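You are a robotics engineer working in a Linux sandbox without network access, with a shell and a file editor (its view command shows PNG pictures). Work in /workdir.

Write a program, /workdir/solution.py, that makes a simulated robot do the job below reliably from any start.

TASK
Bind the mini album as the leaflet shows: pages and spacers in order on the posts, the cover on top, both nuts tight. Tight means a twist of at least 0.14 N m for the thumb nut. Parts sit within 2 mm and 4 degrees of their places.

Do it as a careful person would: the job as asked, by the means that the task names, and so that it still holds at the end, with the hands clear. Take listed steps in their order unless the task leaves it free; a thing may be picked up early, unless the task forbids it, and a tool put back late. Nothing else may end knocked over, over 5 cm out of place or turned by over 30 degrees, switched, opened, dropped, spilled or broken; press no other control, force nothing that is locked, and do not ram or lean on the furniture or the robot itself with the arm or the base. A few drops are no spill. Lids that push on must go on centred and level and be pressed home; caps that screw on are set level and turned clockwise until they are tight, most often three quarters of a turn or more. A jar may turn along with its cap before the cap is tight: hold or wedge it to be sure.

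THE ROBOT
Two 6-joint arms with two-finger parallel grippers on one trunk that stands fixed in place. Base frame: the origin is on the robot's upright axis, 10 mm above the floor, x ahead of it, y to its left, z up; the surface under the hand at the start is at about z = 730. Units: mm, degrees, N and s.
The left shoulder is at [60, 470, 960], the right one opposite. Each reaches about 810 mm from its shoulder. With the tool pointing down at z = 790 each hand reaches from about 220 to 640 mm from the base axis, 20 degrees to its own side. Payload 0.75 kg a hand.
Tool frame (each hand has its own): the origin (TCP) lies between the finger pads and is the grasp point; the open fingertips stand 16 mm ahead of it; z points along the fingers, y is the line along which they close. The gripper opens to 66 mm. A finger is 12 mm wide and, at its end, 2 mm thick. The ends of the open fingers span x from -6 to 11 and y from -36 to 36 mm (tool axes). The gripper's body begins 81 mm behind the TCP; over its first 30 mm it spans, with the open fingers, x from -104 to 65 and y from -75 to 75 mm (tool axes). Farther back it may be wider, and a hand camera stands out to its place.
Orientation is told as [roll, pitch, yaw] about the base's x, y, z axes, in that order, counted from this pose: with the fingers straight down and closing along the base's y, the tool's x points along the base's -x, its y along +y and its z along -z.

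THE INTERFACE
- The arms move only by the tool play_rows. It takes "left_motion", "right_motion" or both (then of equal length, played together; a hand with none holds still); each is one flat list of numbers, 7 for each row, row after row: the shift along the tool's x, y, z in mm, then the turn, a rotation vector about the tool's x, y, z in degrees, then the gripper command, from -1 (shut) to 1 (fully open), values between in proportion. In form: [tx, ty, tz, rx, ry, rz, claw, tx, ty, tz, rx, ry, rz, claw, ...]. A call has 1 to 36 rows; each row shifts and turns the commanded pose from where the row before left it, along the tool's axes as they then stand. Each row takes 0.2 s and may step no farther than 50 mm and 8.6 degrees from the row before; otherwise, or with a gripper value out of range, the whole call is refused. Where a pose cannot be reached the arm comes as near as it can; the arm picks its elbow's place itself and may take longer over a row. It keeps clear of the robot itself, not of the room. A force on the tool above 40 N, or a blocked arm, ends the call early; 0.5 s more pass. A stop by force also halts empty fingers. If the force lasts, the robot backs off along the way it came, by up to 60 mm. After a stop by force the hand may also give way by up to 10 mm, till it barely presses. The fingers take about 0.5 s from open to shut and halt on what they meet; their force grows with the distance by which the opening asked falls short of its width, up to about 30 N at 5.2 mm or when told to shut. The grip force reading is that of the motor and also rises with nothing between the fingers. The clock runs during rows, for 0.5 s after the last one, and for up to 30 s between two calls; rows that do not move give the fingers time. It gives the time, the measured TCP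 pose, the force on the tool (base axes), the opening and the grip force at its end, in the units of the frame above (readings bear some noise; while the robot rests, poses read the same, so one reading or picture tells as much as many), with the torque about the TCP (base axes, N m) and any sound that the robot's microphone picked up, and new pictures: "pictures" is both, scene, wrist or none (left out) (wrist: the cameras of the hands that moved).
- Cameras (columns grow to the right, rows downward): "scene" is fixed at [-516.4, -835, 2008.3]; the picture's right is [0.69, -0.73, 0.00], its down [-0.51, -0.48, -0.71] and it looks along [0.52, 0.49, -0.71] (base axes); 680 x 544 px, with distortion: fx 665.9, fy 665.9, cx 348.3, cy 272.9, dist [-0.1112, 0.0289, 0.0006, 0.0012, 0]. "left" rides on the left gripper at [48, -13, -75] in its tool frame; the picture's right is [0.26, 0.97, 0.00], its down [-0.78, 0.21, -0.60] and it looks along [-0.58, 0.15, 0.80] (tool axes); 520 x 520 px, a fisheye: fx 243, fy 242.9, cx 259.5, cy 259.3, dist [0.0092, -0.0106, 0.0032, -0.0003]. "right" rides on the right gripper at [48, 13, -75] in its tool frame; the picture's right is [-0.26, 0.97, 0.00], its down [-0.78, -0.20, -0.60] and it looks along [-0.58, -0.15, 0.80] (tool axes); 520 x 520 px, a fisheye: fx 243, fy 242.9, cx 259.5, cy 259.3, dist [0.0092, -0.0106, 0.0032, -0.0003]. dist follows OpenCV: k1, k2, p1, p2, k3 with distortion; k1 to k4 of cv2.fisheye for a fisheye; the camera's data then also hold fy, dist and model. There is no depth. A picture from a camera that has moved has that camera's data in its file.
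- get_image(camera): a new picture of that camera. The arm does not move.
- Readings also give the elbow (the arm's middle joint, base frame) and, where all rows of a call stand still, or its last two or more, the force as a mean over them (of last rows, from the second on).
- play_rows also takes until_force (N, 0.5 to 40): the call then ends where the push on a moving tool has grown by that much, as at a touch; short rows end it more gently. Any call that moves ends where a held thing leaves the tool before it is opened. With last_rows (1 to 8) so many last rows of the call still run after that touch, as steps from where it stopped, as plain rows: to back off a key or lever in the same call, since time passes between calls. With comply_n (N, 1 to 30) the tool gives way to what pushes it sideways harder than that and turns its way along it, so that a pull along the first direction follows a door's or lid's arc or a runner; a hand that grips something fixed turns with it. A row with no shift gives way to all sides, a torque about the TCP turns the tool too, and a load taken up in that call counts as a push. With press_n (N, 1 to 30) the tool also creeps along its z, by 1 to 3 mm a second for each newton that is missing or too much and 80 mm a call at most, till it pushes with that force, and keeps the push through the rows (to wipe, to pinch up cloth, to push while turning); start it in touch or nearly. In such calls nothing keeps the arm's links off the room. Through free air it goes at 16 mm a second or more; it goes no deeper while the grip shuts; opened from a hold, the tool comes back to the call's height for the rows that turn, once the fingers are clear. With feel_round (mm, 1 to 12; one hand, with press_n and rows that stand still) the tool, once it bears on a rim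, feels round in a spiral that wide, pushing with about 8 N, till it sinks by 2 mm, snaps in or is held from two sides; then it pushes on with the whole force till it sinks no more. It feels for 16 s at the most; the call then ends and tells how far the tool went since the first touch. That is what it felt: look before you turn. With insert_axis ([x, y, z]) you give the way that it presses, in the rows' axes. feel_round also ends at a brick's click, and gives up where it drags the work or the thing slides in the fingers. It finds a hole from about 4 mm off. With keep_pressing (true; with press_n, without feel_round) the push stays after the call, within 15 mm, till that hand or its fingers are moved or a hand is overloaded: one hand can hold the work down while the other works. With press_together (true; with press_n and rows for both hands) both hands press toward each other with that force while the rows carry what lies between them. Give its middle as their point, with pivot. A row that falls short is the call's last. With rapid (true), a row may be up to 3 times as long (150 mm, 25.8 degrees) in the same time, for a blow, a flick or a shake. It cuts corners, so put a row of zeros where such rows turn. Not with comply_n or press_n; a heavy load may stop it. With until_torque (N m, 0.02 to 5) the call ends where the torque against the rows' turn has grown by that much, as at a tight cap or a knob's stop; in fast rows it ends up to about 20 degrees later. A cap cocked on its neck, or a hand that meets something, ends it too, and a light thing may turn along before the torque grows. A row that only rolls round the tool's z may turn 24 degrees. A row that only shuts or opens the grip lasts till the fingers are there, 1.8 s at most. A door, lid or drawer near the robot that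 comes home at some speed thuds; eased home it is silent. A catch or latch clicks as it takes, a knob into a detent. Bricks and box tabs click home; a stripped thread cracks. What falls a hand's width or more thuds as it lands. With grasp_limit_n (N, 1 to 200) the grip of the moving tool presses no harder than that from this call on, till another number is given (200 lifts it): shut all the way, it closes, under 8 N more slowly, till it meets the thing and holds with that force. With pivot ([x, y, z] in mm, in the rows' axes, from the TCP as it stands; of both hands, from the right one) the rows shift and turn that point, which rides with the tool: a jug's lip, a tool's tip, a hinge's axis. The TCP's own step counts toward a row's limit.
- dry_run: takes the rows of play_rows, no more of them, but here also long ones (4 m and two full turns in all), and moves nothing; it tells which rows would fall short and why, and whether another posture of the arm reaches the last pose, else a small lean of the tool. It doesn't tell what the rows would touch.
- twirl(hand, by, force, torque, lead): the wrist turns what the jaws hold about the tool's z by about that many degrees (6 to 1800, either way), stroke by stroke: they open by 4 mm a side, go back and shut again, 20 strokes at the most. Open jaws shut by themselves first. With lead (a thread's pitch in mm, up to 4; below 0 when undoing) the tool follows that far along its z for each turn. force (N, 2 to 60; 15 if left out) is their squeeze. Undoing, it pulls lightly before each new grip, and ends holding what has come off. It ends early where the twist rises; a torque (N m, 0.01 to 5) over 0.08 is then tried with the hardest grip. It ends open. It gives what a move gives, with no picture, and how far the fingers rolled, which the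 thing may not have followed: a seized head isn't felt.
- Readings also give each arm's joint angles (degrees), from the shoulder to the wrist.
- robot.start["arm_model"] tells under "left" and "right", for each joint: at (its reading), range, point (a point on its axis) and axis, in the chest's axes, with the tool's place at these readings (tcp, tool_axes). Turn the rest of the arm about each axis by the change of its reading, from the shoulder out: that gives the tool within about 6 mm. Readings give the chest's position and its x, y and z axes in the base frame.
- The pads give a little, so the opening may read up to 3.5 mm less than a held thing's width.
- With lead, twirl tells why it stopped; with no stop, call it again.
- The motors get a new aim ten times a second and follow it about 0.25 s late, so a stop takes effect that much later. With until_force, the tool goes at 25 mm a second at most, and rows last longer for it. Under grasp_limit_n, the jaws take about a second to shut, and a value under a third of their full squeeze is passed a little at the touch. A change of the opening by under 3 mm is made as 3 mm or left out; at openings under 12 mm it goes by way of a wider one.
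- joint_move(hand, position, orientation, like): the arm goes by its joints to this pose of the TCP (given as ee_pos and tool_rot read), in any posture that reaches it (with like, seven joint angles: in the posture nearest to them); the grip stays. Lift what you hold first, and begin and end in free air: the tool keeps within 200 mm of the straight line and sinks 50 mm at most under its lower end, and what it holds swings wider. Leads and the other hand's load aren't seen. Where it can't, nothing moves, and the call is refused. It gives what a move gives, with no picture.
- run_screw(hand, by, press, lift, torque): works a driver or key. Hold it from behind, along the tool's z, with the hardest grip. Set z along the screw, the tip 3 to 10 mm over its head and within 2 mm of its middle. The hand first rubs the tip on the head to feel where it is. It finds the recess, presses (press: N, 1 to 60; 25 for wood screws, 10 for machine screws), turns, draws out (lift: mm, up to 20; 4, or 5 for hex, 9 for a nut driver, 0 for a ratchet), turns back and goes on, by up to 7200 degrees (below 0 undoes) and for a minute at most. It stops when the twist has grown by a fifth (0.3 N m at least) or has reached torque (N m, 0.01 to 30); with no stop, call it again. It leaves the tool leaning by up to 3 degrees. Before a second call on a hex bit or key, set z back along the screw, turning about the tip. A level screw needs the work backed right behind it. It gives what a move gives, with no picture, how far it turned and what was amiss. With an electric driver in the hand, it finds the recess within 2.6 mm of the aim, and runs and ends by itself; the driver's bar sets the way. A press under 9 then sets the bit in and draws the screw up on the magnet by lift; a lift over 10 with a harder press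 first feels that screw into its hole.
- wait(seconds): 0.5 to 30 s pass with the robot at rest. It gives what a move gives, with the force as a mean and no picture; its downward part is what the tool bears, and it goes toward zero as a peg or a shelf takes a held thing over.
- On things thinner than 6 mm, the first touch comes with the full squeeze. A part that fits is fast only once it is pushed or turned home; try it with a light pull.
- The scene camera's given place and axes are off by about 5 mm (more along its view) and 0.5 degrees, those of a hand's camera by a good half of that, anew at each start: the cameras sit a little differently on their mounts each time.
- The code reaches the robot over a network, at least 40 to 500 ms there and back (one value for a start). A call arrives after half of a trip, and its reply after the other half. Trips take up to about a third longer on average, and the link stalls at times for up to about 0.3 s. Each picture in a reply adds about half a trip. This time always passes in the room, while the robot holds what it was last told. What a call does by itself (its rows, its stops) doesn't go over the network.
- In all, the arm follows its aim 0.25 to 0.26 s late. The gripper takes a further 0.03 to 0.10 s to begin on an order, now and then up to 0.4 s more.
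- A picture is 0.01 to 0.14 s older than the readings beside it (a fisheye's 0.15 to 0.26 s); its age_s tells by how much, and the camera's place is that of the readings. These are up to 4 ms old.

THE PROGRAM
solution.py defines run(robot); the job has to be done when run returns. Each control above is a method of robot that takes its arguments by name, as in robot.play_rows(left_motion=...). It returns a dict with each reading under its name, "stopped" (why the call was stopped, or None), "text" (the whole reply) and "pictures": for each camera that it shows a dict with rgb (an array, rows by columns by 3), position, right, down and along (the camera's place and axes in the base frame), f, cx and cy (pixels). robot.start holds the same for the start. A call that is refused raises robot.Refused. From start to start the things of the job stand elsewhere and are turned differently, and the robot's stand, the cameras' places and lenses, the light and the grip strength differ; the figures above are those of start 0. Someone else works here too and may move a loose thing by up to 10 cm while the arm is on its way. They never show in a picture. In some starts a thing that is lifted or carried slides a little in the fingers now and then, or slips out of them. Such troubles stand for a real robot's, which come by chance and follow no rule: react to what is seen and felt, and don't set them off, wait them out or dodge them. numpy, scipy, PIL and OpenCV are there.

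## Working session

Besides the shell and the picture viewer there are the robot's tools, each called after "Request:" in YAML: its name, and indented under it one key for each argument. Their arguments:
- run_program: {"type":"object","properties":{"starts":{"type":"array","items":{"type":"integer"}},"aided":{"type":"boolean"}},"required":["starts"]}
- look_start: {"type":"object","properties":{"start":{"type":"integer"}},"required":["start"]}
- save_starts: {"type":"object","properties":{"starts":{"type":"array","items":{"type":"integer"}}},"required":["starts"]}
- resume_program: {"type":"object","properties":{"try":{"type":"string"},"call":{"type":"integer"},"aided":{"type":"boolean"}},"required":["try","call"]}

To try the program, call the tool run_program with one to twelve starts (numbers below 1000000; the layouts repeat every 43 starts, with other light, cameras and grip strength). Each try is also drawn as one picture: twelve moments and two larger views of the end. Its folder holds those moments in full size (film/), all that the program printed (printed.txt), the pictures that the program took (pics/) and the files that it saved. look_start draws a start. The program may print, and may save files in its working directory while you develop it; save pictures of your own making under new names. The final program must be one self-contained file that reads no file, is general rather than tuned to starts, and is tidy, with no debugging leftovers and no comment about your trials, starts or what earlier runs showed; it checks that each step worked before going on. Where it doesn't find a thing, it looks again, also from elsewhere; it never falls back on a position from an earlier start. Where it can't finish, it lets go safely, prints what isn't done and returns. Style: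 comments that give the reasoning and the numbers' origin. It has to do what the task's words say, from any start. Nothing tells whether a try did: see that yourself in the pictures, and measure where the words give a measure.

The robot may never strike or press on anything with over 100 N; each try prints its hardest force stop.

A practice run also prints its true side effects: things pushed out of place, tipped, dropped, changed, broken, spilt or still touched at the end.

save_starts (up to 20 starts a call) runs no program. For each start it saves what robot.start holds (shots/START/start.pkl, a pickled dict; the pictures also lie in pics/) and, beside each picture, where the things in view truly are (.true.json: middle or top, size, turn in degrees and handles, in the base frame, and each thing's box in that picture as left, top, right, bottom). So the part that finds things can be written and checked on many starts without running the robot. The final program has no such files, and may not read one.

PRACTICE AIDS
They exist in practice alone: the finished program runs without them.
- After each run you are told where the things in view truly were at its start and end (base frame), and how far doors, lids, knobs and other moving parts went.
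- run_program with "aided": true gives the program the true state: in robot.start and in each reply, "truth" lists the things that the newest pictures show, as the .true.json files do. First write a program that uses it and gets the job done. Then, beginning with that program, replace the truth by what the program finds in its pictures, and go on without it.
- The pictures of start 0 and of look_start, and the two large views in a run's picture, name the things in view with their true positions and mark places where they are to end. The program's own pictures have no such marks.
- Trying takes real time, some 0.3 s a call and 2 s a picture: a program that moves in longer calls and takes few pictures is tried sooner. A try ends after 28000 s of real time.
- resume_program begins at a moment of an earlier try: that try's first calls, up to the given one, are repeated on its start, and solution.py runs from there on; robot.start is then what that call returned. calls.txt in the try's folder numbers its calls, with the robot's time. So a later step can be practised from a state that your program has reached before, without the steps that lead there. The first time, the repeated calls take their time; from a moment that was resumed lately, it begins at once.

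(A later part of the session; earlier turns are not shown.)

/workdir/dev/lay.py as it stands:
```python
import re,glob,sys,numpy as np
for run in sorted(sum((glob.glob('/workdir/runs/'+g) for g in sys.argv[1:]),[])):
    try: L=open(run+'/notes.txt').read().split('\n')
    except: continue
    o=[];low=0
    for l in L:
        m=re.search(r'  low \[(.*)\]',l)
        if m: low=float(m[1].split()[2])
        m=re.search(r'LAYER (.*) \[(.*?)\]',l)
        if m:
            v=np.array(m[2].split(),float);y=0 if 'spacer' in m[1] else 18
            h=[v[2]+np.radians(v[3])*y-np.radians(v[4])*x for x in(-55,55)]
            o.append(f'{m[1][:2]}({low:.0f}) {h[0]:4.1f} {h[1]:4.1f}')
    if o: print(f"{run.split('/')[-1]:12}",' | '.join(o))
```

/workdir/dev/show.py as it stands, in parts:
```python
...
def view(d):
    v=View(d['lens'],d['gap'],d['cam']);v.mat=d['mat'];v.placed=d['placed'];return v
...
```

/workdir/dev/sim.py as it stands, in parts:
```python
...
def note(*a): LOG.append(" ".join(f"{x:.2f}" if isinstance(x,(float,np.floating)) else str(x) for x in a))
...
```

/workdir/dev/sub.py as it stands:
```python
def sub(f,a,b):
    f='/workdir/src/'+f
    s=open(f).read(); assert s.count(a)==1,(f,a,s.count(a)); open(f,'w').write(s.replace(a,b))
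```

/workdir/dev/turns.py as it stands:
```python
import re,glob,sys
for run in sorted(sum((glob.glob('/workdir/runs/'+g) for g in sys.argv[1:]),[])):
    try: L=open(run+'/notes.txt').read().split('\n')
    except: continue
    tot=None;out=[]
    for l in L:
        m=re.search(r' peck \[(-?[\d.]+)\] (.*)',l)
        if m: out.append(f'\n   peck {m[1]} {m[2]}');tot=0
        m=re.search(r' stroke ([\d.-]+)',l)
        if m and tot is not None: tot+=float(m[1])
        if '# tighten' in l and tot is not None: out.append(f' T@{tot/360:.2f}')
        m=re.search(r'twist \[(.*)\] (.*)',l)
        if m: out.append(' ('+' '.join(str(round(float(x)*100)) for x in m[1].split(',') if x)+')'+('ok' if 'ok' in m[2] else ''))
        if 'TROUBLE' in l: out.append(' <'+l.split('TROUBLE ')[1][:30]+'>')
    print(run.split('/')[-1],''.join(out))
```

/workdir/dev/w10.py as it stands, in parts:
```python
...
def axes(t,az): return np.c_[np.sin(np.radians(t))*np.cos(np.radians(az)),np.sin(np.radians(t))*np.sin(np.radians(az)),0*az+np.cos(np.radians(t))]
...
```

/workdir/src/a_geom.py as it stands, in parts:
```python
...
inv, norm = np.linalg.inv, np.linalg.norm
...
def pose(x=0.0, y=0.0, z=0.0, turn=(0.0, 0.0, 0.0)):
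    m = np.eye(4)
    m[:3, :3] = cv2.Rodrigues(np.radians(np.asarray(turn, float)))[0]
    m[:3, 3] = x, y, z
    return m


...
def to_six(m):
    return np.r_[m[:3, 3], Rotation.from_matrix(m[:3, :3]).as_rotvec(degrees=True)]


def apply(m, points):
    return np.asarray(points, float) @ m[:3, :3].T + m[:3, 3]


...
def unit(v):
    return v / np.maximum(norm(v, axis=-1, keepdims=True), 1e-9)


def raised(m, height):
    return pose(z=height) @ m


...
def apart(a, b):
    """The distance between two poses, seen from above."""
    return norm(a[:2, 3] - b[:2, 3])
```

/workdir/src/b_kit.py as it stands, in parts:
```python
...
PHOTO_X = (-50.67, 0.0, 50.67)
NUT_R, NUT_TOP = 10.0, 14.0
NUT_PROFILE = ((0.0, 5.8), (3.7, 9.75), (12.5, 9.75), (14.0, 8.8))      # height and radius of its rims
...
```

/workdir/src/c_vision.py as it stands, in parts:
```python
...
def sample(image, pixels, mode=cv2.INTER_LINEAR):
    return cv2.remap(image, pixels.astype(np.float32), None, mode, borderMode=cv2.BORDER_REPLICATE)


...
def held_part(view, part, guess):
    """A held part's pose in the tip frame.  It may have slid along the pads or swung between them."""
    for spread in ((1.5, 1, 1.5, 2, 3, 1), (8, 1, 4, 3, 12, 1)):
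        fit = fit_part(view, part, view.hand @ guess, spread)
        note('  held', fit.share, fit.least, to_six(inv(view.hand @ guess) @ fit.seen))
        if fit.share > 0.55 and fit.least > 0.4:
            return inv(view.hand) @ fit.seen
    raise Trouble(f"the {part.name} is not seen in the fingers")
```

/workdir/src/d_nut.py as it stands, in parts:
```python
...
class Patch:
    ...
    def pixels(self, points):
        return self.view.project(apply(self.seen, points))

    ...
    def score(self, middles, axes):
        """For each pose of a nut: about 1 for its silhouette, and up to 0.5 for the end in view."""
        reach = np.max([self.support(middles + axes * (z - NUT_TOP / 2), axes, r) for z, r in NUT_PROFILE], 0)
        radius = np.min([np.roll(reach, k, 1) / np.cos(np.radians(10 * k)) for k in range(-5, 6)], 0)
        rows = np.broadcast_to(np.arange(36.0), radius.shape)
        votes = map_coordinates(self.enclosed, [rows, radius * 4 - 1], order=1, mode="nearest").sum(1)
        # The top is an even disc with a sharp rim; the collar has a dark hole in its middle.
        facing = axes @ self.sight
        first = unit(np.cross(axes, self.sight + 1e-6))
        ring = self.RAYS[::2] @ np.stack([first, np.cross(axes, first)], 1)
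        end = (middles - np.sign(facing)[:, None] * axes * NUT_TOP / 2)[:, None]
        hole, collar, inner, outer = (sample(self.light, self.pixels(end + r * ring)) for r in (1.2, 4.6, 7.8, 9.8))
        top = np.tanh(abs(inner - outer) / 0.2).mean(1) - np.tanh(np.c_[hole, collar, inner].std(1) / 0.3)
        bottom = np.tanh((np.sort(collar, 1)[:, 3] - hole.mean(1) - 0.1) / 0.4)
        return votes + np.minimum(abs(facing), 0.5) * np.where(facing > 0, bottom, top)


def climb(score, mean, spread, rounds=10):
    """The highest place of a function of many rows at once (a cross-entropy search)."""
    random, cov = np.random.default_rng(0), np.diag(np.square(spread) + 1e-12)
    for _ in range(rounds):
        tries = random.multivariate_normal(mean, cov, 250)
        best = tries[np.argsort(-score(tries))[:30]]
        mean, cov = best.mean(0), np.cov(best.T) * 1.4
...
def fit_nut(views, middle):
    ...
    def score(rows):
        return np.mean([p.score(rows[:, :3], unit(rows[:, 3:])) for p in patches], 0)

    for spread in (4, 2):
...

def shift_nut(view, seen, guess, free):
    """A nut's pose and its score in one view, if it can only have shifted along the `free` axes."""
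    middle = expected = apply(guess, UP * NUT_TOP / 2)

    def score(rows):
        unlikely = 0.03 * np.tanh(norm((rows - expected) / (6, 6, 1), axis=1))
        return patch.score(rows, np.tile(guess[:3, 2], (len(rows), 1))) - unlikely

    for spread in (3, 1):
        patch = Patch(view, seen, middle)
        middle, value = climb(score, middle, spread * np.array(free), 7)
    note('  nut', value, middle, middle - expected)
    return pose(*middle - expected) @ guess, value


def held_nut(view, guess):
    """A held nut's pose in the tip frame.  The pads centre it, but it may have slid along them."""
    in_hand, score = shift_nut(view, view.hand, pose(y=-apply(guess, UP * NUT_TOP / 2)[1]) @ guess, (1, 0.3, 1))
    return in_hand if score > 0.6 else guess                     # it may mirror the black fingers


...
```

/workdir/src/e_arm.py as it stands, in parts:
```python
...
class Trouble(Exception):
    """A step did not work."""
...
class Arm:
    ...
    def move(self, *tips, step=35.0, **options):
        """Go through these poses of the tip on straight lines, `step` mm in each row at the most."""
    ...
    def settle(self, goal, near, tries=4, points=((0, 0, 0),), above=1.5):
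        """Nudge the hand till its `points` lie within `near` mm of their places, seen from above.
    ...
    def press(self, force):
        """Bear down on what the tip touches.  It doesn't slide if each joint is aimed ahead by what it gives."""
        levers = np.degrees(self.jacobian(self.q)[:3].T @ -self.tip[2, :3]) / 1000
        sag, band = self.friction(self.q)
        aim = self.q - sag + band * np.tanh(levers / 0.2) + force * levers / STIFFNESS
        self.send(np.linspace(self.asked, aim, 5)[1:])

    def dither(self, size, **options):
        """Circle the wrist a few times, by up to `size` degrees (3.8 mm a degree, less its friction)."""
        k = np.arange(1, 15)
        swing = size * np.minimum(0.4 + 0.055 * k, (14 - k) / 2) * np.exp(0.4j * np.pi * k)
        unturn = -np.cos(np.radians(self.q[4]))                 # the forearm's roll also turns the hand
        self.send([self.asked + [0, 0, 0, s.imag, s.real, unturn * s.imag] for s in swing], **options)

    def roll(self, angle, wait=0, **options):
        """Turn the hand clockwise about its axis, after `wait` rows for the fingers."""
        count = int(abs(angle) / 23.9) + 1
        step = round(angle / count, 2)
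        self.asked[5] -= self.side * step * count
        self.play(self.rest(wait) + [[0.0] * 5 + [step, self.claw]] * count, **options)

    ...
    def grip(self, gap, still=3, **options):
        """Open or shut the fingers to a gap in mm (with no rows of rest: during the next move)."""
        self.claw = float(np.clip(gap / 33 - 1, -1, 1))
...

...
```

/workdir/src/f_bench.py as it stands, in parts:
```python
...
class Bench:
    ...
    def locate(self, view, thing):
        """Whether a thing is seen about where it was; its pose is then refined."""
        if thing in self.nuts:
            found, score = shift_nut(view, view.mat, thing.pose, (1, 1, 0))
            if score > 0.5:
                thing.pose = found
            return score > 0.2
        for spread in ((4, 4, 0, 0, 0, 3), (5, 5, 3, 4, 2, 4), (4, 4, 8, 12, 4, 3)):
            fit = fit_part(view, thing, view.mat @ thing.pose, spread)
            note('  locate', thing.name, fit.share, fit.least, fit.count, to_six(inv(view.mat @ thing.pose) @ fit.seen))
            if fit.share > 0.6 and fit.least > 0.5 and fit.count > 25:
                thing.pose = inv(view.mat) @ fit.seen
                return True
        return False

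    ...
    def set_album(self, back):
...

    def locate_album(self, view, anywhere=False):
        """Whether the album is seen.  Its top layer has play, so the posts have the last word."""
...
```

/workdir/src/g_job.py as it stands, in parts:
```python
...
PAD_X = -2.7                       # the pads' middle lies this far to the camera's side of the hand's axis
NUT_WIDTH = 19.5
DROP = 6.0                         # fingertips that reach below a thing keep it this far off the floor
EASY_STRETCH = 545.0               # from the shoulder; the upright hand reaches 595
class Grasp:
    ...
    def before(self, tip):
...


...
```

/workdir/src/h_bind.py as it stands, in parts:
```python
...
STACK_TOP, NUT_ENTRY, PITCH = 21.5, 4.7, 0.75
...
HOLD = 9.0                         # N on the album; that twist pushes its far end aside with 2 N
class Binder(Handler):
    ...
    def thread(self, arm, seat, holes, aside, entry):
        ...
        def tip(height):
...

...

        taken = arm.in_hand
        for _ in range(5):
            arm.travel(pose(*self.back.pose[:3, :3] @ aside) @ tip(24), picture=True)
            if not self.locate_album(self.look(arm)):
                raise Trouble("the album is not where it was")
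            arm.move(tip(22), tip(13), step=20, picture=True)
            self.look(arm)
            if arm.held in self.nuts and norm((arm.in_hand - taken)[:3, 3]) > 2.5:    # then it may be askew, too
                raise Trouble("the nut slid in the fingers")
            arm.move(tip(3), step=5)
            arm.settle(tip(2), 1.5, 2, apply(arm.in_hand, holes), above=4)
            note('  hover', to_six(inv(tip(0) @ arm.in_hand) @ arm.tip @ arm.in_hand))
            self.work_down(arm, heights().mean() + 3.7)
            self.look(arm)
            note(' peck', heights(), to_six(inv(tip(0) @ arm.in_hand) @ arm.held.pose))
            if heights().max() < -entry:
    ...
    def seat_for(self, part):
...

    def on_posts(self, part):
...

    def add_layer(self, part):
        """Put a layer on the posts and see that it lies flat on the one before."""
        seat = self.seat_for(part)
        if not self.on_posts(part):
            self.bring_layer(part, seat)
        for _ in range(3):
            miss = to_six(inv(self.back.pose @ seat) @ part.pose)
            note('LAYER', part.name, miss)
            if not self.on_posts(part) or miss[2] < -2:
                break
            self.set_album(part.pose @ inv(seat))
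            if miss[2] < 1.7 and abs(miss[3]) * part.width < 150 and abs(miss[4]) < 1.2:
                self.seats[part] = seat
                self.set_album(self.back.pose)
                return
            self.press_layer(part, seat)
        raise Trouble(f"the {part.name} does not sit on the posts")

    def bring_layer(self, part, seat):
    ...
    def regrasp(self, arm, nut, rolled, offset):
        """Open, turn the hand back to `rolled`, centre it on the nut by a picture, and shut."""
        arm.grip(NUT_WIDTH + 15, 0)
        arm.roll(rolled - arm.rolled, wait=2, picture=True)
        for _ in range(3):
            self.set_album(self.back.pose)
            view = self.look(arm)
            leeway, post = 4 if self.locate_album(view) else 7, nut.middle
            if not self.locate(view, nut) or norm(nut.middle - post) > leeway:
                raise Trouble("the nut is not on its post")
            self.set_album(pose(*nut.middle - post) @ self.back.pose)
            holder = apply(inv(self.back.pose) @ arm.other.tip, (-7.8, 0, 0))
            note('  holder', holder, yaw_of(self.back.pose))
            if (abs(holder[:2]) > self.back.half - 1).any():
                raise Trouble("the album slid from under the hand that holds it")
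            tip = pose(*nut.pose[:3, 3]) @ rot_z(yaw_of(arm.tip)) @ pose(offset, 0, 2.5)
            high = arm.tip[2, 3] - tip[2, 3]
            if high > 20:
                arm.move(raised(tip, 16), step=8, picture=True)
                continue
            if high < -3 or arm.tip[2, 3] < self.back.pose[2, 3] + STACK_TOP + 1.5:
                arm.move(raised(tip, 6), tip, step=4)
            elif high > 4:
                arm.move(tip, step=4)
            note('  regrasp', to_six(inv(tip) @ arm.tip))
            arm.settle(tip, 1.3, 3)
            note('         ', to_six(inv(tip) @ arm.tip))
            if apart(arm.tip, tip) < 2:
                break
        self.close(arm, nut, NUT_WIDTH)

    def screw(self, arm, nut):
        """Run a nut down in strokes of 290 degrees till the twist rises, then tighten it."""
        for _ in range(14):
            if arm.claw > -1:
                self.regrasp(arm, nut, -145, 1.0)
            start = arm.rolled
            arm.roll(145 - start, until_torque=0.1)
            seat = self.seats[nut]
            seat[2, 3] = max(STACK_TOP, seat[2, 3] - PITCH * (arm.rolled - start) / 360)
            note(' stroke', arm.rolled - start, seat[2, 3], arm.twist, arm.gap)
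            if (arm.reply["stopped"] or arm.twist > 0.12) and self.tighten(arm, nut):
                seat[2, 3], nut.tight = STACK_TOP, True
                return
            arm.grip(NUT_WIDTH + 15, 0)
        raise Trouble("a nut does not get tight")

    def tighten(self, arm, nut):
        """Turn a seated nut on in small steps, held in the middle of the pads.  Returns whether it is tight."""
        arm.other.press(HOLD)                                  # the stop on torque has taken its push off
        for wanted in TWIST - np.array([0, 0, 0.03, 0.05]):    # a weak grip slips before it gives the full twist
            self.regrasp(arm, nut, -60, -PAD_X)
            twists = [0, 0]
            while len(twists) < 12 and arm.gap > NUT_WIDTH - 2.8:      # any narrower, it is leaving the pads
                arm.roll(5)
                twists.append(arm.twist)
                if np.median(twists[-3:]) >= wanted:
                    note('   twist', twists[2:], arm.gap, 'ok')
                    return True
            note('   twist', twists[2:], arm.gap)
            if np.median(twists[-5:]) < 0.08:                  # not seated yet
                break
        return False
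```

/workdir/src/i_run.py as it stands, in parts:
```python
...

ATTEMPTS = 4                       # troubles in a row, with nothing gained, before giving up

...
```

View /workdir/dev/a.png

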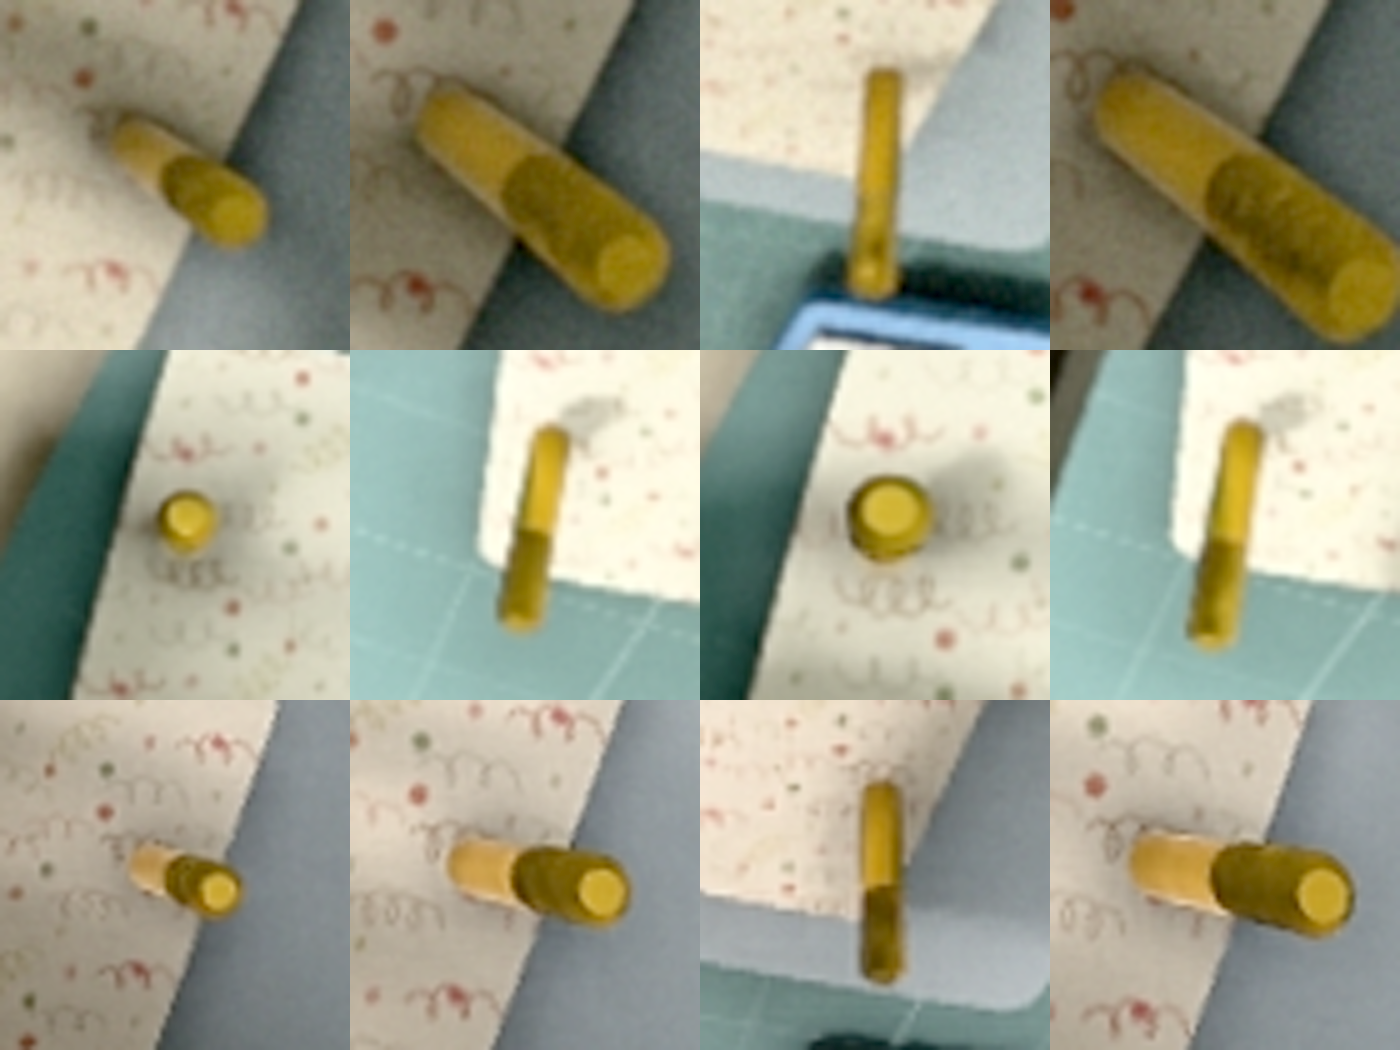

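```bash
cd /workdir/dev && cat sub.py && cat > e1.py <<'E'
from sub import sub
sub('d_nut.py','''        return votes + np.minimum(abs(facing), 0.5) * np.where(facing > 0, bottom, top)
''','''        return votes + np.minimum(abs(facing), 0.5) * np.where(facing > 0, bottom, top)

    def stripes(self, middles, axes):
        """For each pose: up to 1 if the side is in view and its flats shine evenly along the axis."""
        first, a = unit(np.cross(axes, self.sight + 1e-6)), np.radians(np.arange(-60, 61, 10))
        arc = NUT_WIDTH / 2 * np.c_[np.sin(a), np.cos(a)] @ np.stack([first, np.cross(axes, first)], 1)
        light = np.dstack([sample(self.light, self.pixels((middles + z * axes)[:, None] + arc)) for z in (-2, 1, 4)])
        return (1 - (axes @ self.sight) ** 2) * (1 - 2 * light.std(2).mean(1) / (light.std((1, 2)) + 0.02))
''')
sub('d_nut.py','''        return np.mean([p.score(rows[:, :3], unit(rows[:, 3:])) for p in patches], 0)
''','''        poses = rows[:, :3], unit(rows[:, 3:])
        return np.mean([p.score(*poses) + 0.22 * p.stripes(*poses) for p in patches], 0)
''')
sub('d_nut.py','''def shift_nut(view, seen, guess, free):
    """A nut's pose and its score in one view, if it can only have shifted along the `free` axes."""''','''def shift_nut(view, seen, guess):
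    """A nut's pose and its score in one view.  That shows no depth, so the nut keeps its z."""''')
sub('d_nut.py','norm((rows - expected) / (6, 6, 1), axis=1))','norm(rows - expected, axis=1) / 6)')
sub('d_nut.py','spread * np.array(free), 7)','(spread, spread, 0), 7)')
sub('d_nut.py',' @ guess, (1, 0.3, 1))',' @ guess)')
sub('f_bench.py','thing.pose, (1, 1, 0))','thing.pose)')
sub('g_job.py','NUT_WIDTH = 19.5\n','')
sub('b_kit.py','NUT_R, NUT_TOP = 10.0, 14.0','NUT_R, NUT_WIDTH, NUT_TOP = 10.0, 19.5, 14.0')
sub('h_bind.py','''norm((arm.in_hand - taken)[:3, 3]) > 2.5:    # then''','''abs(arm.in_hand - taken)[0, 3] > 1.5:        # then''')
sub('h_bind.py','''        """Put a layer on the posts and see that it lies flat on the one before."""
        seat = self.seat_for(part)
        if not self.on_posts(part):
            self.bring_layer(part, seat)
        for _ in range(3):
            miss = to_six(inv(self.back.pose @ seat) @ part.pose)
            note('LAYER', part.name, miss)
            if not self.on_posts(part) or miss[2] < -2:
                break
            self.set_album(part.pose @ inv(seat))
            if miss[2] < 1.7 and abs(miss[3]) * part.width < 150 and abs(miss[4]) < 1.2:
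''','''        """Put a layer on the posts and see that it lies flat on the one before.

        Where their thread ends the posts have a ledge, 1.5 mm above the front cover's seat, on
        which a layer may hang.  A picture gives its height to about 0.5 mm.
        """
        seat = self.seat_for(part)
        if not self.on_posts(part):
            self.bring_layer(part, seat)
        for allowed in (0.9, 1.0, 1.1, 1.3, 2.2):
            miss = inv(self.back.pose @ seat) @ part.pose
            note('LAYER', part.name, to_six(miss))
            if not self.on_posts(part) or miss[2, 3] < -2:
                break
            self.set_album(part.pose @ inv(seat))
            if apply(miss, part.holes)[:, 2].max() < allowed and miss[2, 3] < allowed + 0.5:
''')
sub('h_bind.py','''            leeway, post = 4 if self.locate_album(view) else 7, nut.middle
''','''            leeway, post = 9 if self.locate_album(view) else 15, nut.middle      # beside the post it is 12 mm off
''')
sub('h_bind.py','''pose(offset, 0, 2.5)
            high = arm.tip[2, 3] - tip[2, 3]
            if high > 20:
                arm.move(raised(tip, 16), step=8, picture=True)
                continue
            if high < -3 or arm.tip[2, 3] < self.back.pose[2, 3] + STACK_TOP + 1.5:
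                arm.move(raised(tip, 6), tip, step=4)
            elif high > 4:
                arm.move(tip, step=4)
            note('  regrasp', to_six(inv(tip) @ arm.tip))
            arm.settle(tip, 1.3, 3)
            note('         ', to_six(inv(tip) @ arm.tip))
            if apart(arm.tip, tip) < 2:
                break
''','''pose(offset, 0, 4)
            high, floor = arm.tip[2, 3] - tip[2, 3], self.back.pose[2, 3] + STACK_TOP + 1.5
            if high > 19:
                arm.move(raised(tip, 15), step=8, picture=True)
                continue
            if arm.tip[2, 3] < floor + 0.7:                     # fingertips on the cover would drag the album round
                arm.move(raised(tip, 6), raised(tip, 1), step=4)
            elif high > 3:
                arm.move(tip, step=4)
            note('  regrasp', to_six(inv(tip) @ arm.tip))
            arm.settle(tip, 1.3, 3, above=3)
            note('         ', to_six(inv(tip) @ arm.tip))
            if apart(arm.tip, tip) < 2 and arm.tip[2, 3] > floor:
                break
''')
sub('h_bind.py','''        for _ in range(14):
            if arm.claw > -1:
                self.regrasp(arm, nut, -145, 1.0)
            start = arm.rolled
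            arm.roll(145 - start, until_torque=0.1)
            seat = self.seats[nut]
            seat[2, 3] = max(STACK_TOP, seat[2, 3] - PITCH * (arm.rolled - start) / 360)
            note(' stroke', arm.rolled - start, seat[2, 3], arm.twist, arm.gap)
            if (arm.reply["stopped"] or arm.twist > 0.12) and self.tighten(arm, nut):
                seat[2, 3], nut.tight = STACK_TOP, True
                return
            arm.grip(NUT_WIDTH + 15, 0)
        raise Trouble("a nut does not get tight")
''','''        seat, shakes = self.seats[nut], [1.0, 1.3, 1.6]
        for _ in range(16):
            if arm.claw > -1:
                self.regrasp(arm, nut, -145, 1.0)
            self.stroke(arm, nut, 145, until_torque=0.1)
            if arm.reply["stopped"] or arm.twist > 0.12:
                arm.other.press(HOLD)                          # a stop takes the other hand's push off
                if seat[2, 3] > STACK_TOP + 0.6 and shakes:    # too early: shake the cover off the post's ledge
                    self.regrasp(arm, nut, 30, 1.0)
                    self.stroke(arm, nut, -145)
                    arm.other.dither(shakes.pop(0))
                    continue
                if self.tighten(arm, nut):
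                    seat[2, 3], nut.tight = STACK_TOP, True
                    return
            arm.grip(NUT_WIDTH + 15, 0)
        raise Trouble("a nut does not get tight")

    def stroke(self, arm, nut, to, **options):
        """Turn the hand with the nut, and reckon how far down that takes it."""
        seat, start = self.seats[nut], arm.rolled
        arm.roll(to - start, **options)
        seat[2, 3] = max(STACK_TOP, seat[2, 3] - PITCH * (arm.rolled - start) / 360)
        note(' stroke', arm.rolled - start, seat[2, 3], arm.twist, arm.gap)
''')
sub('h_bind.py','''        arm.other.press(HOLD)                                  # the stop on torque has taken its push off
''','')
sub('i_run.py','ATTEMPTS = 4 ','ATTEMPTS = 6 ')
E
python e1.py && cd .. && ./mk.sh && cd dev && python sim.py 4 5 | grep -v 'examine 2' | tail
```

```text
def sub(f,a,b):
    f='/workdir/src/'+f
    s=open(f).read(); assert s.count(a)==1,(f,a,s.count(a)); open(f,'w').write(s.replace(a,b))
 4 ok bac:l16 blu:r9 fir:r0 yel:l0 sec:l0 gre:l0 fro:r0 thu:r5 ->0 thu:l0 thu:r0 c243 p87 6s
 5 ok thu:r0 ->0 bac:r0 blu:r0 fir:r0 yel:l0 sec:l0 gre:l0 fro:r0 thu:l40 ->100 thu:l45 ->0 thu:l0 thu:r0 c271 p101 4s
```

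Request:
run_program:
  starts: [5,11,0,22]

```text
start 5: the program ran to its end; ended at 719 s after 339 calls; force stops 0; side effects: none; picture: runs/039_start5/film.png
truly, at the start (base frame, mm): album back cover middle [465.0, -78.0, 772.0], turned -93.0 degrees; album page middle [502.0, -285.0, 760.0], turned -93.0 degrees; spacer strip middle [354.0, 132.0, 759.0], turned -93.0 degrees; album page middle [430.0, 129.0, 760.0], turned -93.0 degrees; spacer strip middle [336.0, -277.0, 759.0], turned -93.0 degrees; album page middle [520.0, 125.0, 759.0], turned -93.0 degrees; album front cover middle [416.0, -281.0, 759.0], turned -93.0 degrees; thumb nut middle [325.0, -49.0, 756.0], turned -64.0 degrees; thumb nut middle [606.0, 89.0, 747.0], turned 178.0 degrees; album project board middle [405.0, -75.0, 749.0], turned -93.0 degrees
truly, at the end (base frame, mm): album page middle [275.0, 4.0, 755.0], turned -97.0 degrees; album page middle [275.0, 5.0, 761.0], turned -96.0 degrees; album page middle [276.0, 4.0, 766.0], turned -96.0 degrees; album front cover middle [279.0, 4.0, 769.0], turned -96.0 degrees; thumb nut middle [291.0, -52.0, 777.0], turned -42.0 degrees; thumb nut middle [303.0, 57.0, 777.0], turned 15.0 degrees; battery light bar middle [446.0, -668.0, 757.0], turned -94.0 degrees; tree layer middle [493.0, -671.0, 799.0], turned -94.0 degrees; album project board middle [405.0, -75.0, 749.0], turned -93.0 degrees; scalloped mount middle [541.0, -674.0, 799.0], turned -94.0 degrees; grass layer middle [592.0, -677.0, 799.0], turned -94.0 degrees
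The album is bound and both nuts are tight.

start 11: the program ran to its end; ended at 817 s after 353 calls; force stops 0; side effects: none; picture: runs/039_start11/film.png
truly, at the start (base frame, mm): album back cover middle [282.0, 180.0, 764.0], turned 116.0 degrees; album page middle [559.0, -2.0, 760.0], turned -76.0 degrees; spacer strip middle [299.0, 356.0, 759.0], turned -76.0 degrees; album page middle [373.0, 374.0, 760.0], turned -76.0 degrees; spacer strip middle [397.0, -42.0, 759.0], turned -76.0 degrees; album page middle [460.0, 396.0, 759.0], turned -76.0 degrees; album front cover middle [475.0, -23.0, 759.0], turned -76.0 degrees; thumb nut middle [564.0, 319.0, 747.0], turned 94.0 degrees; thumb nut middle [315.0, -49.0, 756.0], turned 50.0 degrees; album project board middle [406.0, 171.0, 749.0], turned -76.0 degrees; album leaflet middle [743.0, 128.0, 873.0], turned -75.0 degrees
truly, at the end (base frame, mm): album back cover middle [321.0, -13.0, 764.0], turned -81.0 degrees; album page middle [318.0, -14.0, 755.0], turned -81.0 degrees; spacer strip middle [339.0, -10.0, 763.0], turned -81.0 degrees; album page middle [318.0, -13.0, 761.0], turned -81.0 degrees; spacer strip middle [340.0, -11.0, 757.0], turned -81.0 degrees; album page middle [318.0, -13.0, 766.0], turned -81.0 degrees; album front cover middle [321.0, -13.0, 769.0], turned -81.0 degrees; thumb nut middle [331.0, 44.0, 777.0], turned -173.0 degrees; thumb nut middle [348.0, -65.0, 777.0], turned 71.0 degrees; album project board middle [406.0, 171.0, 749.0], turned -76.0 degrees; battery light bar middle [623.0, -378.0, 757.0], turned -76.0 degrees; tree layer middle [669.0, -367.0, 799.0], turned -76.0 degrees; scalloped mount middle [715.0, -355.0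, 799.0], turned -76.0 degrees
Trying again: the left arm was stopped (stopped in row 21 (left hand): the held thing left the tool; the commanded pose is now the measured one).
Trying again: the back cover is out of reach.
Trying again: the back cover is out of reach.
The album is bound and both nuts are tight.

start 0: the program ran to its end; ended at 189 s after 63 calls; force stops 0; side effects: none; picture: runs/039_start0/film.png
truly, at the start (base frame, mm): album back cover middle [405.0, -59.0, 763.0], turned -96.0 degrees; album page middle [428.0, -268.0, 750.0], turned -96.0 degrees; spacer strip middle [308.0, 158.0, 749.0], turned -96.0 degrees; album page middle [384.0, 149.0, 750.0], turned -96.0 degrees; spacer strip middle [263.0, -250.0, 749.0], turned -96.0 degrees; album page middle [474.0, 139.0, 749.0], turned -96.0 degrees; album front cover middle [342.0, -259.0, 749.0], turned -96.0 degrees; thumb nut middle [225.0, -124.0, 746.0], turned 36.0 degrees; thumb nut middle [516.0, -92.0, 739.0], turned 86.0 degrees; album project board middle [345.0, -53.0, 739.0], turned -96.0 degrees; scalloped mount middle [453.0, -653.0, 789.0], turned -96.0 degrees; tree layer middle [405.0, -648.0, 789.0], turned -96.0 degrees; grass layer middle [504.0, -659.0, 789.0], turned -96.0 degrees; album leaflet middle [698.0, -164.0, 863.0], turned -97.0 degrees; sky layer middle [548.0, -664.0, 789.0], turned -96.0 degrees; battery light bar middle [359.0, -643.0, 747.0], turned -96.0 degrees
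truly, at the end (base frame, mm): album back cover middle [297.0, -24.0, 755.0], turned -97.0 degrees; album page middle [357.0, -68.0, 750.0], turned -97.0 degrees; spacer strip middle [308.0, 158.0, 749.0], turned -96.0 degrees; album page middle [384.0, 149.0, 750.0], turned -96.0 degrees; spacer strip middle [263.0, -250.0, 749.0], turned -96.0 degrees; album page middle [474.0, 139.0, 749.0], turned -96.0 degrees; album front cover middle [342.0, -259.0, 749.0], turned -96.0 degrees; thumb nut middle [225.0, -124.0, 746.0], turned 36.0 degrees; thumb nut middle [516.0, -92.0, 739.0], turned 86.0 degrees; tree layer middle [405.0, -648.0, 789.0], turned -96.0 degrees; scalloped mount middle [453.0, -653.0, 789.0], turned -96.0 degrees; battery light bar middle [359.0, -643.0, 747.0], turned -96.0 degrees; grass layer middle [504.0, -659.0, 789.0], turned -96.0 degrees; sky layer middle [548.0, -664.0, 789.0], turned -96.0 degrees; album project board middle [345.0, -53.0, 739.0], turned -96.0 degrees; album leaflet middle [698.0, -164.0, 863.0], turned -97.0 degrees
Trying again: the right arm was stopped (stopped in row 12 (right hand): the held thing left the tool; the commanded pose is now the measured one).
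Trying again: the right arm was stopped (out of reach).
Trying again: the right arm was stopped (out of reach).
Trying again: the right arm was stopped (out of reach).
Trying again: the right arm was stopped (out of reach).
Trying again: the right arm was stopped (out of reach).
Not done: the blue page is not on the posts; the first spacer is not on the posts; the yellow page is not on the posts; the second spacer is not on the posts; the green page is not on the posts; the front cover is not on the posts; 2 of the 2 nuts not tight; the right arm was stopped (out of reach).

start 22: the program ran to its end; ended at 92 s after 41 calls; force stops 0; side effects: none; picture: runs/039_start22/film.png
truly, at the start (base frame, mm): album back cover middle [376.0, -122.0, 759.0], turned -65.0 degrees; album page middle [671.0, -148.0, 755.0], turned -60.0 degrees; spacer strip middle [320.0, 122.0, 754.0], turned -60.0 degrees; album page middle [386.0, 160.0, 755.0], turned -60.0 degrees; spacer strip middle [527.0, -232.0, 754.0], turned -60.0 degrees; album page middle [464.0, 206.0, 754.0], turned -60.0 degrees; album front cover middle [596.0, -192.0, 754.0], turned -60.0 degrees; thumb nut middle [522.0, -116.0, 751.0], turned 122.0 degrees; thumb nut middle [528.0, 234.0, 744.0], turned -109.0 degrees; album project board middle [476.0, -25.0, 744.0], turned -60.0 degrees
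truly, at the end (base frame, mm): album back cover middle [325.0, -3.0, 759.0], turned -60.0 degrees; album page middle [478.0, -246.0, 747.0], turned -58.0 degrees; spacer strip middle [321.0, 121.0, 754.0], turned -60.0 degrees; album page middle [387.0, 160.0, 755.0], turned -60.0 degrees; spacer strip middle [528.0, -232.0, 754.0], turned -60.0 degrees; album page middle [464.0, 205.0, 754.0], turned -60.0 degrees; album front cover middle [597.0, -192.0, 754.0], turned -60.0 degrees; thumb nut middle [522.0, -116.0, 751.0], turned 122.0 degrees; thumb nut middle [528.0, 234.0, 744.0], turned -109.0 degrees
Trying again: the blue page is out of reach.
Trying again: the blue page is out of reach.
Trying again: the blue page is out of reach.
Trying again: the blue page is out of reach.
Trying again: the blue page is out of reach.
Trying again: the blue page is out of reach.
Not done: the blue page is not on the posts; the first spacer is not on the posts; the yellow page is not on the posts; the second spacer is not on the posts; the green page is not on the posts; the front cover is not on the posts; 2 of the 2 nuts not tight; the blue page is out of reach.
```

```bash
cd /workdir; python dev/turns.py '039*'; python dev/lay.py '039*'; sed -n '/# add_layer/,$p' runs/039_start0/notes.txt | cut -c1-330 | head -40; echo; sed -n '/# add_layer/,$p' runs/039_start22/notes.txt | cut -c1-200 | head -24
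```

```text
039_start0  <the right arm was stopped (sto> <the right arm was stopped (out> <the right arm was stopped (out> <the right arm was stopped (out> <the right arm was stopped (out> <the right arm was stopped (out>
039_start11  <the left arm was stopped (stop> <the back cover is out of reach> <the back cover is out of reach>
   peck -5.55 [-0.85 -0.08 -5.55 -0.01  0.14  0.  ] T@5.90 (24 19 24 25 24 28 26)ok
   peck -5. [-0.13 -0.11 -5.    0.1  -0.03  0.27] T@6.02 (15 13 18 15 16 6 13 10 14 21) (13 21 22 26 21 22 24 20 12 10) (8 15 12 26 21 24)ok
039_start22  <the blue page is out of reach > <the blue page is out of reach > <the blue page is out of reach > <the blue page is out of reach > <the blue page is out of reach > <the blue page is out of reach >
039_start5 
   peck -5.21 [-0.3   0.13 -5.21 -0.04  0.24  0.2 ] T@5.91 (13 10 14 9 10 12 18 19 23 24) (19 22 20 17 12 12 6 6 11 13) (20 17 28 24)ok
   peck -4.86 [-0.44 -0.51 -4.86 -0.12  0.16 -0.52] T@6.08 (11 9 10 12 15 15 18 20 23 19) (19 21 15 14 13 9 10 13 24 17) (26 31)ok
039_start11  bl(10) -0.2  0.2 | fi(4) -0.3 -0.6 | ye(2)  0.2  0.1 | se(4)  0.1  0.5 | gr(5)  0.2  0.4 | fr(5)  0.5  0.7
039_start5   bl(6) -0.0 -0.2 | fi(3) -0.0 -0.5 | ye(3)  0.6  0.4 | se(5) -0.0 -0.1 | gr(1)  0.1  0.2 | fr(4)  0.2  0.5
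[c17 v6] # add_layer
[c17 v6]   plan blue page 4.22 ('right', array([202.38, 110.18,   5.52,  -0.02,   0.02, 179.96]), array([-23.6 , -50.85,  38.7 ,   0.  ,   0.  ,  -0.52]))
[c18 v7]   locate blue page 0.97 0.96 223.00 [-0.02 -0.06 -0.06 -0.   -0.    0.02]
[c19 v8]   locate blue page 0.90 0.84 207.00 [ 0.02 -0.05 -0.04  0.01  0.01  0.01]
[c20 v8]   at [ 0.41 -0.16 -0.02 -0.14 -0.21  0.02]
[c21 v9]   held 0.89 0.82 [ 0.28 -0.17 -0.24  0.05  0.03 -0.18]
[c22 v9] # thread
[c23 v9]    !! play_rows stopped in row 12 (right hand): the held thing left the tool; the commanded pose is now the measured one {'stopped in row 12 (right hand)': 'the held thing left the tool; the commanded pose is now the measured one'}
[c23 v9] TROUBLE the right arm was stopped (stopped in row 12 (right hand): the held thing left the tool; the commanded pose is now the measured one) ['run', 'work', 'g', 'add_layer', 'bring_layer', 'g', 'thread', 'travel', 'move', 'follow', 'send', 'play']
[c25 v10]   locate back cover 0.89 0.84 121.88 [ 0.    0.09 -0.06  0.   -0.   -0.05]
[c26 v11]   locate blue page 0.02 0.02 5.00 [-8.84 -1.44  0.01 -0.    0.    0.25]
[c26 v11]   locate blue page 0.03 0.02 7.96 [-4.47 21.42  6.7  -0.39  1.55  0.48]
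[c26 v11]   locate blue page 0.03 0.04 5.45 [-34.06   4.97 -95.42 -47.11  36.48  10.89]
[c26 v11]   find blue page 0.27 0.15 51.74 [146.09 -29.2   -4.6    0.67  -5.45 179.85]
[c27 v12]   locate blue page 0.04 0.02 8.94 [ 6.2  -3.09  0.01  0.   -0.   -1.08]
[c27 v12]   locate blue page 0.16 0.13 35.89 [ 6.79 15.06 12.63  0.39  0.09  0.24]
[c27 v12]   locate blue page 0.10 0.10 22.98 [ 5.69  7.17 22.79  7.62  4.98  2.93]
[c27 v12]   find blue page 0.25 0.19 46.99 [ 75.08 -36.79  -3.62   6.09  -2.16 -89.39]
[c28 v13]   locate blue page 0.10 0.08 10.86 [-3.05  0.16  0.    0.   -0.   17.83]
[c28 v13]   locate blue page 0.10 0.04 10.55 [ 0.28 -2.81  2.04  4.3  -0.86  0.04]
[c28 v13]   locate blue page 0.14 0.13 16.16 [ 3.9  -1.49  2.61  8.64  0.55 -0.78]
[c28 v13]   find blue page 0.26 0.14 54.20 [231.76 -25.65   2.56   5.87  -5.96 178.75]
[c29 v14]   locate blue page 0.22 0.16 32.27 [12.65 20.25  0.01  0.   -0.    0.08]
[c29 v14]   locate blue page 0.19 0.08 32.78 [-5.85  8.82  7.74 17.59  2.37  1.67]
[c29 v14]   locate blue page 0.26 0.26 43.27 [ 9.06 -0.83 20.42  9.54  1.59  1.3 ]
[c29 v14]   find blue page 0.91 0.82 120.86 [13.3  17.4   7.81 -0.21  0.31 -0.08]
[c29 v14] # lay_back_cover
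[c29 v14] site [   0. 1000.    0.] 1433.68 [-24. -76.   0.] 543.99 553.41 [-23.6  -50.76  -0.06   0.    -0.    -0.57]
[c31 v16]   examine 2 [  83.32 -111.75    5.73] [ 0.14 -0.    0.99] 1.38
[c31 v16]   plan thumb nut 4.18 ('right', array([  81.7 , -109.59,    4.  ,    0.  ,    0.  ,  126.87]), array([80.  , 72.  ,  8.  ,  0.  ,  0.  , 50.25]))
[c32 v17]   nut 1.43 [  84.3 -112.3    7. ] [ 0.98 -0.56  0.  ]
[c33 v17]    !! play_rows None {'right hand out of reach, approached as far as the arm can': "row 3 (row 3: the arm would meet the robot's body; short by 7.0 mm and 0.0 degrees)"}
[c33 v17] TROUBLE the right arm was stopped (out of reach) ['run', 'work', 'g', 'lay_back_cover', 'make_room', 'shift', 'carry', 'pick', 'move', 'follow', 'send', 'play']
[c35 v18]   locate back cover 0.87 0.84 119.54 [-0.   -0.   -0.03 -0.    0.01 -0.01]
[c36 v19]   locate blue page 0.99 0.97 226.42 [ 0.57 -0.25  0.04 -0.   -0.01 -0.09]
[c36 v19] # lay_back_cover
[c36 v19] site [   0. 1000.    0.] 1433.68 [-24. -76.   0.] 543.99 553.40 [-23.6  -50.77  -0.1    0.     0.01  -0.58]
[c38 v21]   examine 2 [  83.34 -111.67    5.65] [ 0.14 -0.01  0.99] 1.38
[c38 v21]   plan thumb nut 4.17 ('right', array([  81.72, -109.51,    4.  ,    0.  ,    0.  ,  126.87]), array([80.  , 72.  ,  8.  ,  0.  ,  0.  , 50.27]))
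[c39 v22]   nut 1.44 [  84.3  -112.29    7.  ] [ 0.96 -0.63 -0.  ]

[c16 v6] # add_layer
[c16 v6]   plan blue page inf None
[c16 v6]   plan blue page 73.43 ('right', array([255.96,  83.73,   7.9 ,  28.15, -28.19,  86.76]), array([ 192., -112.,    0.,    0.,    0.,    0.]))
[c17 v7]   locate blue page 0.99 0.97 147.98 [-0.07 -0.76  0.08 -0.    0.05  0.15]
[c18 v8]   locate blue page 0.85 0.81 74.79 [-0.4  -1.11 -0.06 -0.03  0.    0.11]
[c22 v8]   at [ 0.39  0.39 -2.22  0.23  0.2  -0.35]
[c23 v9]   held 0.66 0.62 [-2.13  2.8  -0.13  0.55  0.1   0.9 ]
[c25 v10]   held 0.77 0.54 [-0.37 -1.94  0.54 -0.72 -0.78 -1.99]
[c30 v11]   locate blue page 0.99 0.98 222.39 [-0.4   2.64  0.06 -0.04 -0.01  1.42]
[c30 v11]   plan blue page inf None
[c30 v11]   plan blue page inf None
[c30 v11]   plan blue page inf None
[c30 v11] TROUBLE the blue page is out of reach ['run', 'work', 'g', 'add_layer', 'bring_layer', 'relay', 'carry']
[c31 v12]   locate back cover 0.87 0.81 114.07 [ 0.01  0.05 -0.04  0.    0.01  0.02]
[c32 v13]   locate blue page 0.99 0.95 221.00 [-0.06  0.11  0.08 -0.02  0.01 -0.11]
[c32 v13] # lay_back_cover
[c32 v13] site [-100. -120.    0.] 546.28 [-100. -120.    0.] 546.28 546.36 [ -95.34 -119.35   -0.04    0.      0.01    0.06]
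[c32 v13] # add_layer
[c32 v13]   plan blue page inf None
[c32 v13]   plan blue page inf None
[c32 v13]   plan blue page inf None
[c32 v13] TROUBLE the blue page is out of reach ['run', 'work', 'g', 'add_layer', 'bring_layer', 'relay', 'carry']
[c33 v14]   locate back cover 0.84 0.78 111.91 [-0.02  0.01 -0.03  0.   -0.    0.02]
[c34 v15]   locate blue page 1.00 0.98 220.00 [-0.   -0.01  0.04 -0.02  0.    0.02]
```

```bash
cd /workdir && sed -n '/# lay_back/,/# add_layer/p' runs/039_start11/notes.txt | grep -vE ' nut [0-9]' | cut -c1-170 | head -50; grep -A22 -m1 '# tighten' runs/039_start5/notes.txt | cut -c1-150
```

```text
[c4 v1] # lay_back_cover
[c4 v1] site [  76. -120.    0.] 601.68 [ 152. -120.    0.] 546.71 691.63 [ -34.1  -119.09    2.66   -0.6     2.23 -168.12]
[c7 v4]   examine 3 [ 191.83 -142.28    6.94] [0.09 0.01 1.  ] 1.47
[c14 v6]   at [ 0.84  1.18 -3.16  0.13 -0.35  0.12]
[c20 v8] site [ 148. -120.    0.] 545.85 [ 148. -120.    0.] 545.85 683.97 [ -34.1  -119.09    2.66   -0.6     2.23 -168.12]
[c20 v8]   plan back cover 22.86 ('left', array([ -31.49, -118.47,    0.15,    1.51,    0.41,   11.87]), array([ 148., -120.,    0.,    0.,    0.,    0.]))
[c21 v9]   locate back cover 0.67 0.39 96.56 [ 3.66 -0.43 -0.21  0.03  0.1  -0.11]
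[c21 v9]   locate back cover 0.93 0.93 133.94 [ 3.93 -0.71 -2.87  1.35  0.41 -0.13]
[c22 v10]   locate back cover 0.90 0.79 132.63 [-0.03 -0.02  0.    0.   -0.05  0.01]
[c23 v10]   at [-0.24  0.6   0.13  0.13 -0.07 -0.05]
[c24 v11]   held 0.88 0.85 [-0.11  3.95  0.18  0.73 -0.12  0.02]
[c26 v11]    !! play_rows stopped in row 21 (left hand): the held thing left the tool; the commanded pose is now the measured one {'stopped in row 21 (left hand)': 'the h
[c26 v11] TROUBLE the left arm was stopped (stopped in row 21 (left hand): the held thing left the tool; the commanded pose is now the measured one) ['run', 'work', 'g', 
[c27 v12]   locate back cover 0.04 0.04 5.58 [-11.76  -0.58   0.01  -0.    -0.01   7.28]
[c27 v12]   locate back cover 0.12 0.04 18.62 [ 6.85  1.22  8.69 31.49  4.79  6.78]
[c27 v12]   locate back cover 0.13 0.03 18.99 [-4.3  -1.74 -0.81 27.53 -4.06  7.76]
[c27 v12]   find back cover 0.94 0.90 118.55 [  98.11 -122.32   -0.98    1.32   -1.46  -49.16]
[c28 v13]   locate blue page 0.97 0.91 194.13 [ 1.12 -0.29 -0.02 -0.05 -0.09  0.13]
[c28 v13] # lay_back_cover
[c28 v13] site [ 148. -120.    0.] 545.75 [ 148. -120.    0.] 545.75 578.78 [  98.11 -122.32   -0.98    1.32   -1.46  -49.16]
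[c28 v13]   plan back cover inf None
[c28 v13]   plan back cover inf None
[c28 v13]   plan back cover inf None
[c28 v13] TROUBLE the back cover is out of reach ['run', 'work', 'g', 'lay_back_cover', 'relay', 'carry']
[c29 v14]   locate back cover 0.86 0.73 114.44 [-0.61 -0.56  0.12 -0.02  0.05  0.36]
[c30 v15]   locate blue page 0.97 0.91 194.67 [-0.15 -0.04  0.04 -0.02 -0.09 -0.08]
[c30 v15] # lay_back_cover
[c30 v15] site [ 148. -120.    0.] 545.75 [ 148. -120.    0.] 545.75 579.38 [  97.28 -122.23   -0.88    1.32   -1.4   -48.8 ]
[c30 v15]   plan back cover inf None
[c30 v15]   plan back cover inf None
[c30 v15]   plan back cover inf None
[c30 v15] TROUBLE the back cover is out of reach ['run', 'work', 'g', 'lay_back_cover', 'relay', 'carry']
[c31 v16]   locate back cover 0.90 0.87 120.52 [-0.09 -0.    0.15 -0.01  0.04 -0.03]
[c32 v17]   locate blue page 0.96 0.91 194.27 [ 0.08 -0.    0.03 -0.02 -0.08 -0.02]
[c32 v17] # lay_back_cover
[c32 v17] site [ 148. -120.    0.] 545.75 [ 148. -120.    0.] 545.75 579.41 [  97.22 -122.16   -0.73    1.33   -1.36  -48.83]
[c32 v17]   plan back cover 31.54 ('right', array([  95.64, -120.29,   -2.16,   25.78,  -14.03,  129.31]), array([ 148., -120.,    0.,    0.,    0.,    0.]))
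[c34 v18]   locate back cover 0.62 0.40 97.83 [ 0.31 -0.27  0.09 -0.05  0.11  0.03]
[c34 v18]   locate back cover 0.76 0.70 120.37 [ 0.37 -0.24  0.78 -1.33  0.72  0.04]
[c35 v19]   locate back cover 0.77 0.54 116.66 [ 0.02  0.01 -0.13 -0.01  0.02 -0.04]
[c36 v19]   at [ 1.08 -0.02 -0.5  -0.   -0.12 -0.07]
[c37 v20]   held 0.75 0.85 [-0.15 -1.37 -0.08  0.11  0.03  0.22]
[c39 v21]   held 0.74 0.65 [ 0.28 -0.01  0.22 -0.26  0.29  0.06]
[c42 v22]   locate back cover 0.82 0.64 118.82 [-0.67  0.16  0.22  0.02  0.02 -0.01]
[c42 v22] site [ 148. -120.    0.] 545.75 [ 148. -120.    0.] 545.75 546.12 [ 145.07 -119.94    0.22    0.02    0.02    0.16]
[c42 v22] # add_layer
[c210 v90] # tighten
[c211 v91]   album 0.85 0.82 [-1.07 -0.05  0.13  0.   -0.01  0.01]
[c211 v91]   nut 1.34 [-132.7  -106.03   28.57] [ 0.11 -1.3  -0.  ]
[c211 v91]   holder [65.75 -5.28 21.31] 1.38
[c211 v91]   regrasp [-0.73  0.24 -0.8   0.11 -0.25  0.  ]
[c211 v91]           [-0.73  0.24 -0.8   0.11 -0.25  0.  ]
[c222 v91]    twist [0.13, 0.1, 0.14, 0.09, 0.1, 0.12, 0.18, 0.19, 0.23, 0.24] 18.60
[c223 v92]   album 0.85 0.83 [-0.29  1.54  0.12  0.   -0.   -0.05]
[c223 v92]   nut 1.36 [-132.84 -104.94   28.57] [ 0.17 -0.49  0.  ]
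[c223 v92]   holder [66.05 -6.17 21.31] 1.33
[c223 v92]   regrasp [-2.64  0.56 -0.78  0.19 -0.04  0.  ]
[c225 v92]           [ 0.42 -0.28 -0.39 -0.26 -0.31  0.38]
[c236 v92]    twist [0.19, 0.22, 0.2, 0.17, 0.12, 0.12, 0.06, 0.06, 0.11, 0.13] 18.40
[c237 v93]   album 0.90 0.85 [ 0.09  0.45  0.23  0.01 -0.   -0.09]
[c237 v93]   nut 1.32 [-132.56 -105.47   28.57] [ 0.17 -1.07 -0.  ]
[c237 v93]   holder [65.8  -5.5  21.31] 1.23
[c237 v93]   regrasp [ 2.1  -0.95  0.06 -0.45 -0.44 -0.  ]
[c239 v93]           [ 1.04  0.52  0.11 -0.04 -0.18  0.3 ]
[c244 v93]    twist [0.2, 0.17, 0.28, 0.24] 18.90 ok
[c248 v93] # add_nut
[c252 v96]   examine 3 [  80.29 -126.3     6.86] [ 0.15 -0.05  0.99] 1.48
[c252 v96]   plan thumb nut 0.71 ('right', array([  79.37, -125.9 ,    3.  ,    0.  ,    0.  ,  156.87]), array([  80.29, -126.3 ,    0.  ,    0.  ,  
[c253 v97]   nut 1.48 [  81.01 -126.72    7.  ] [ 0.72 -0.42  0.  ]
```

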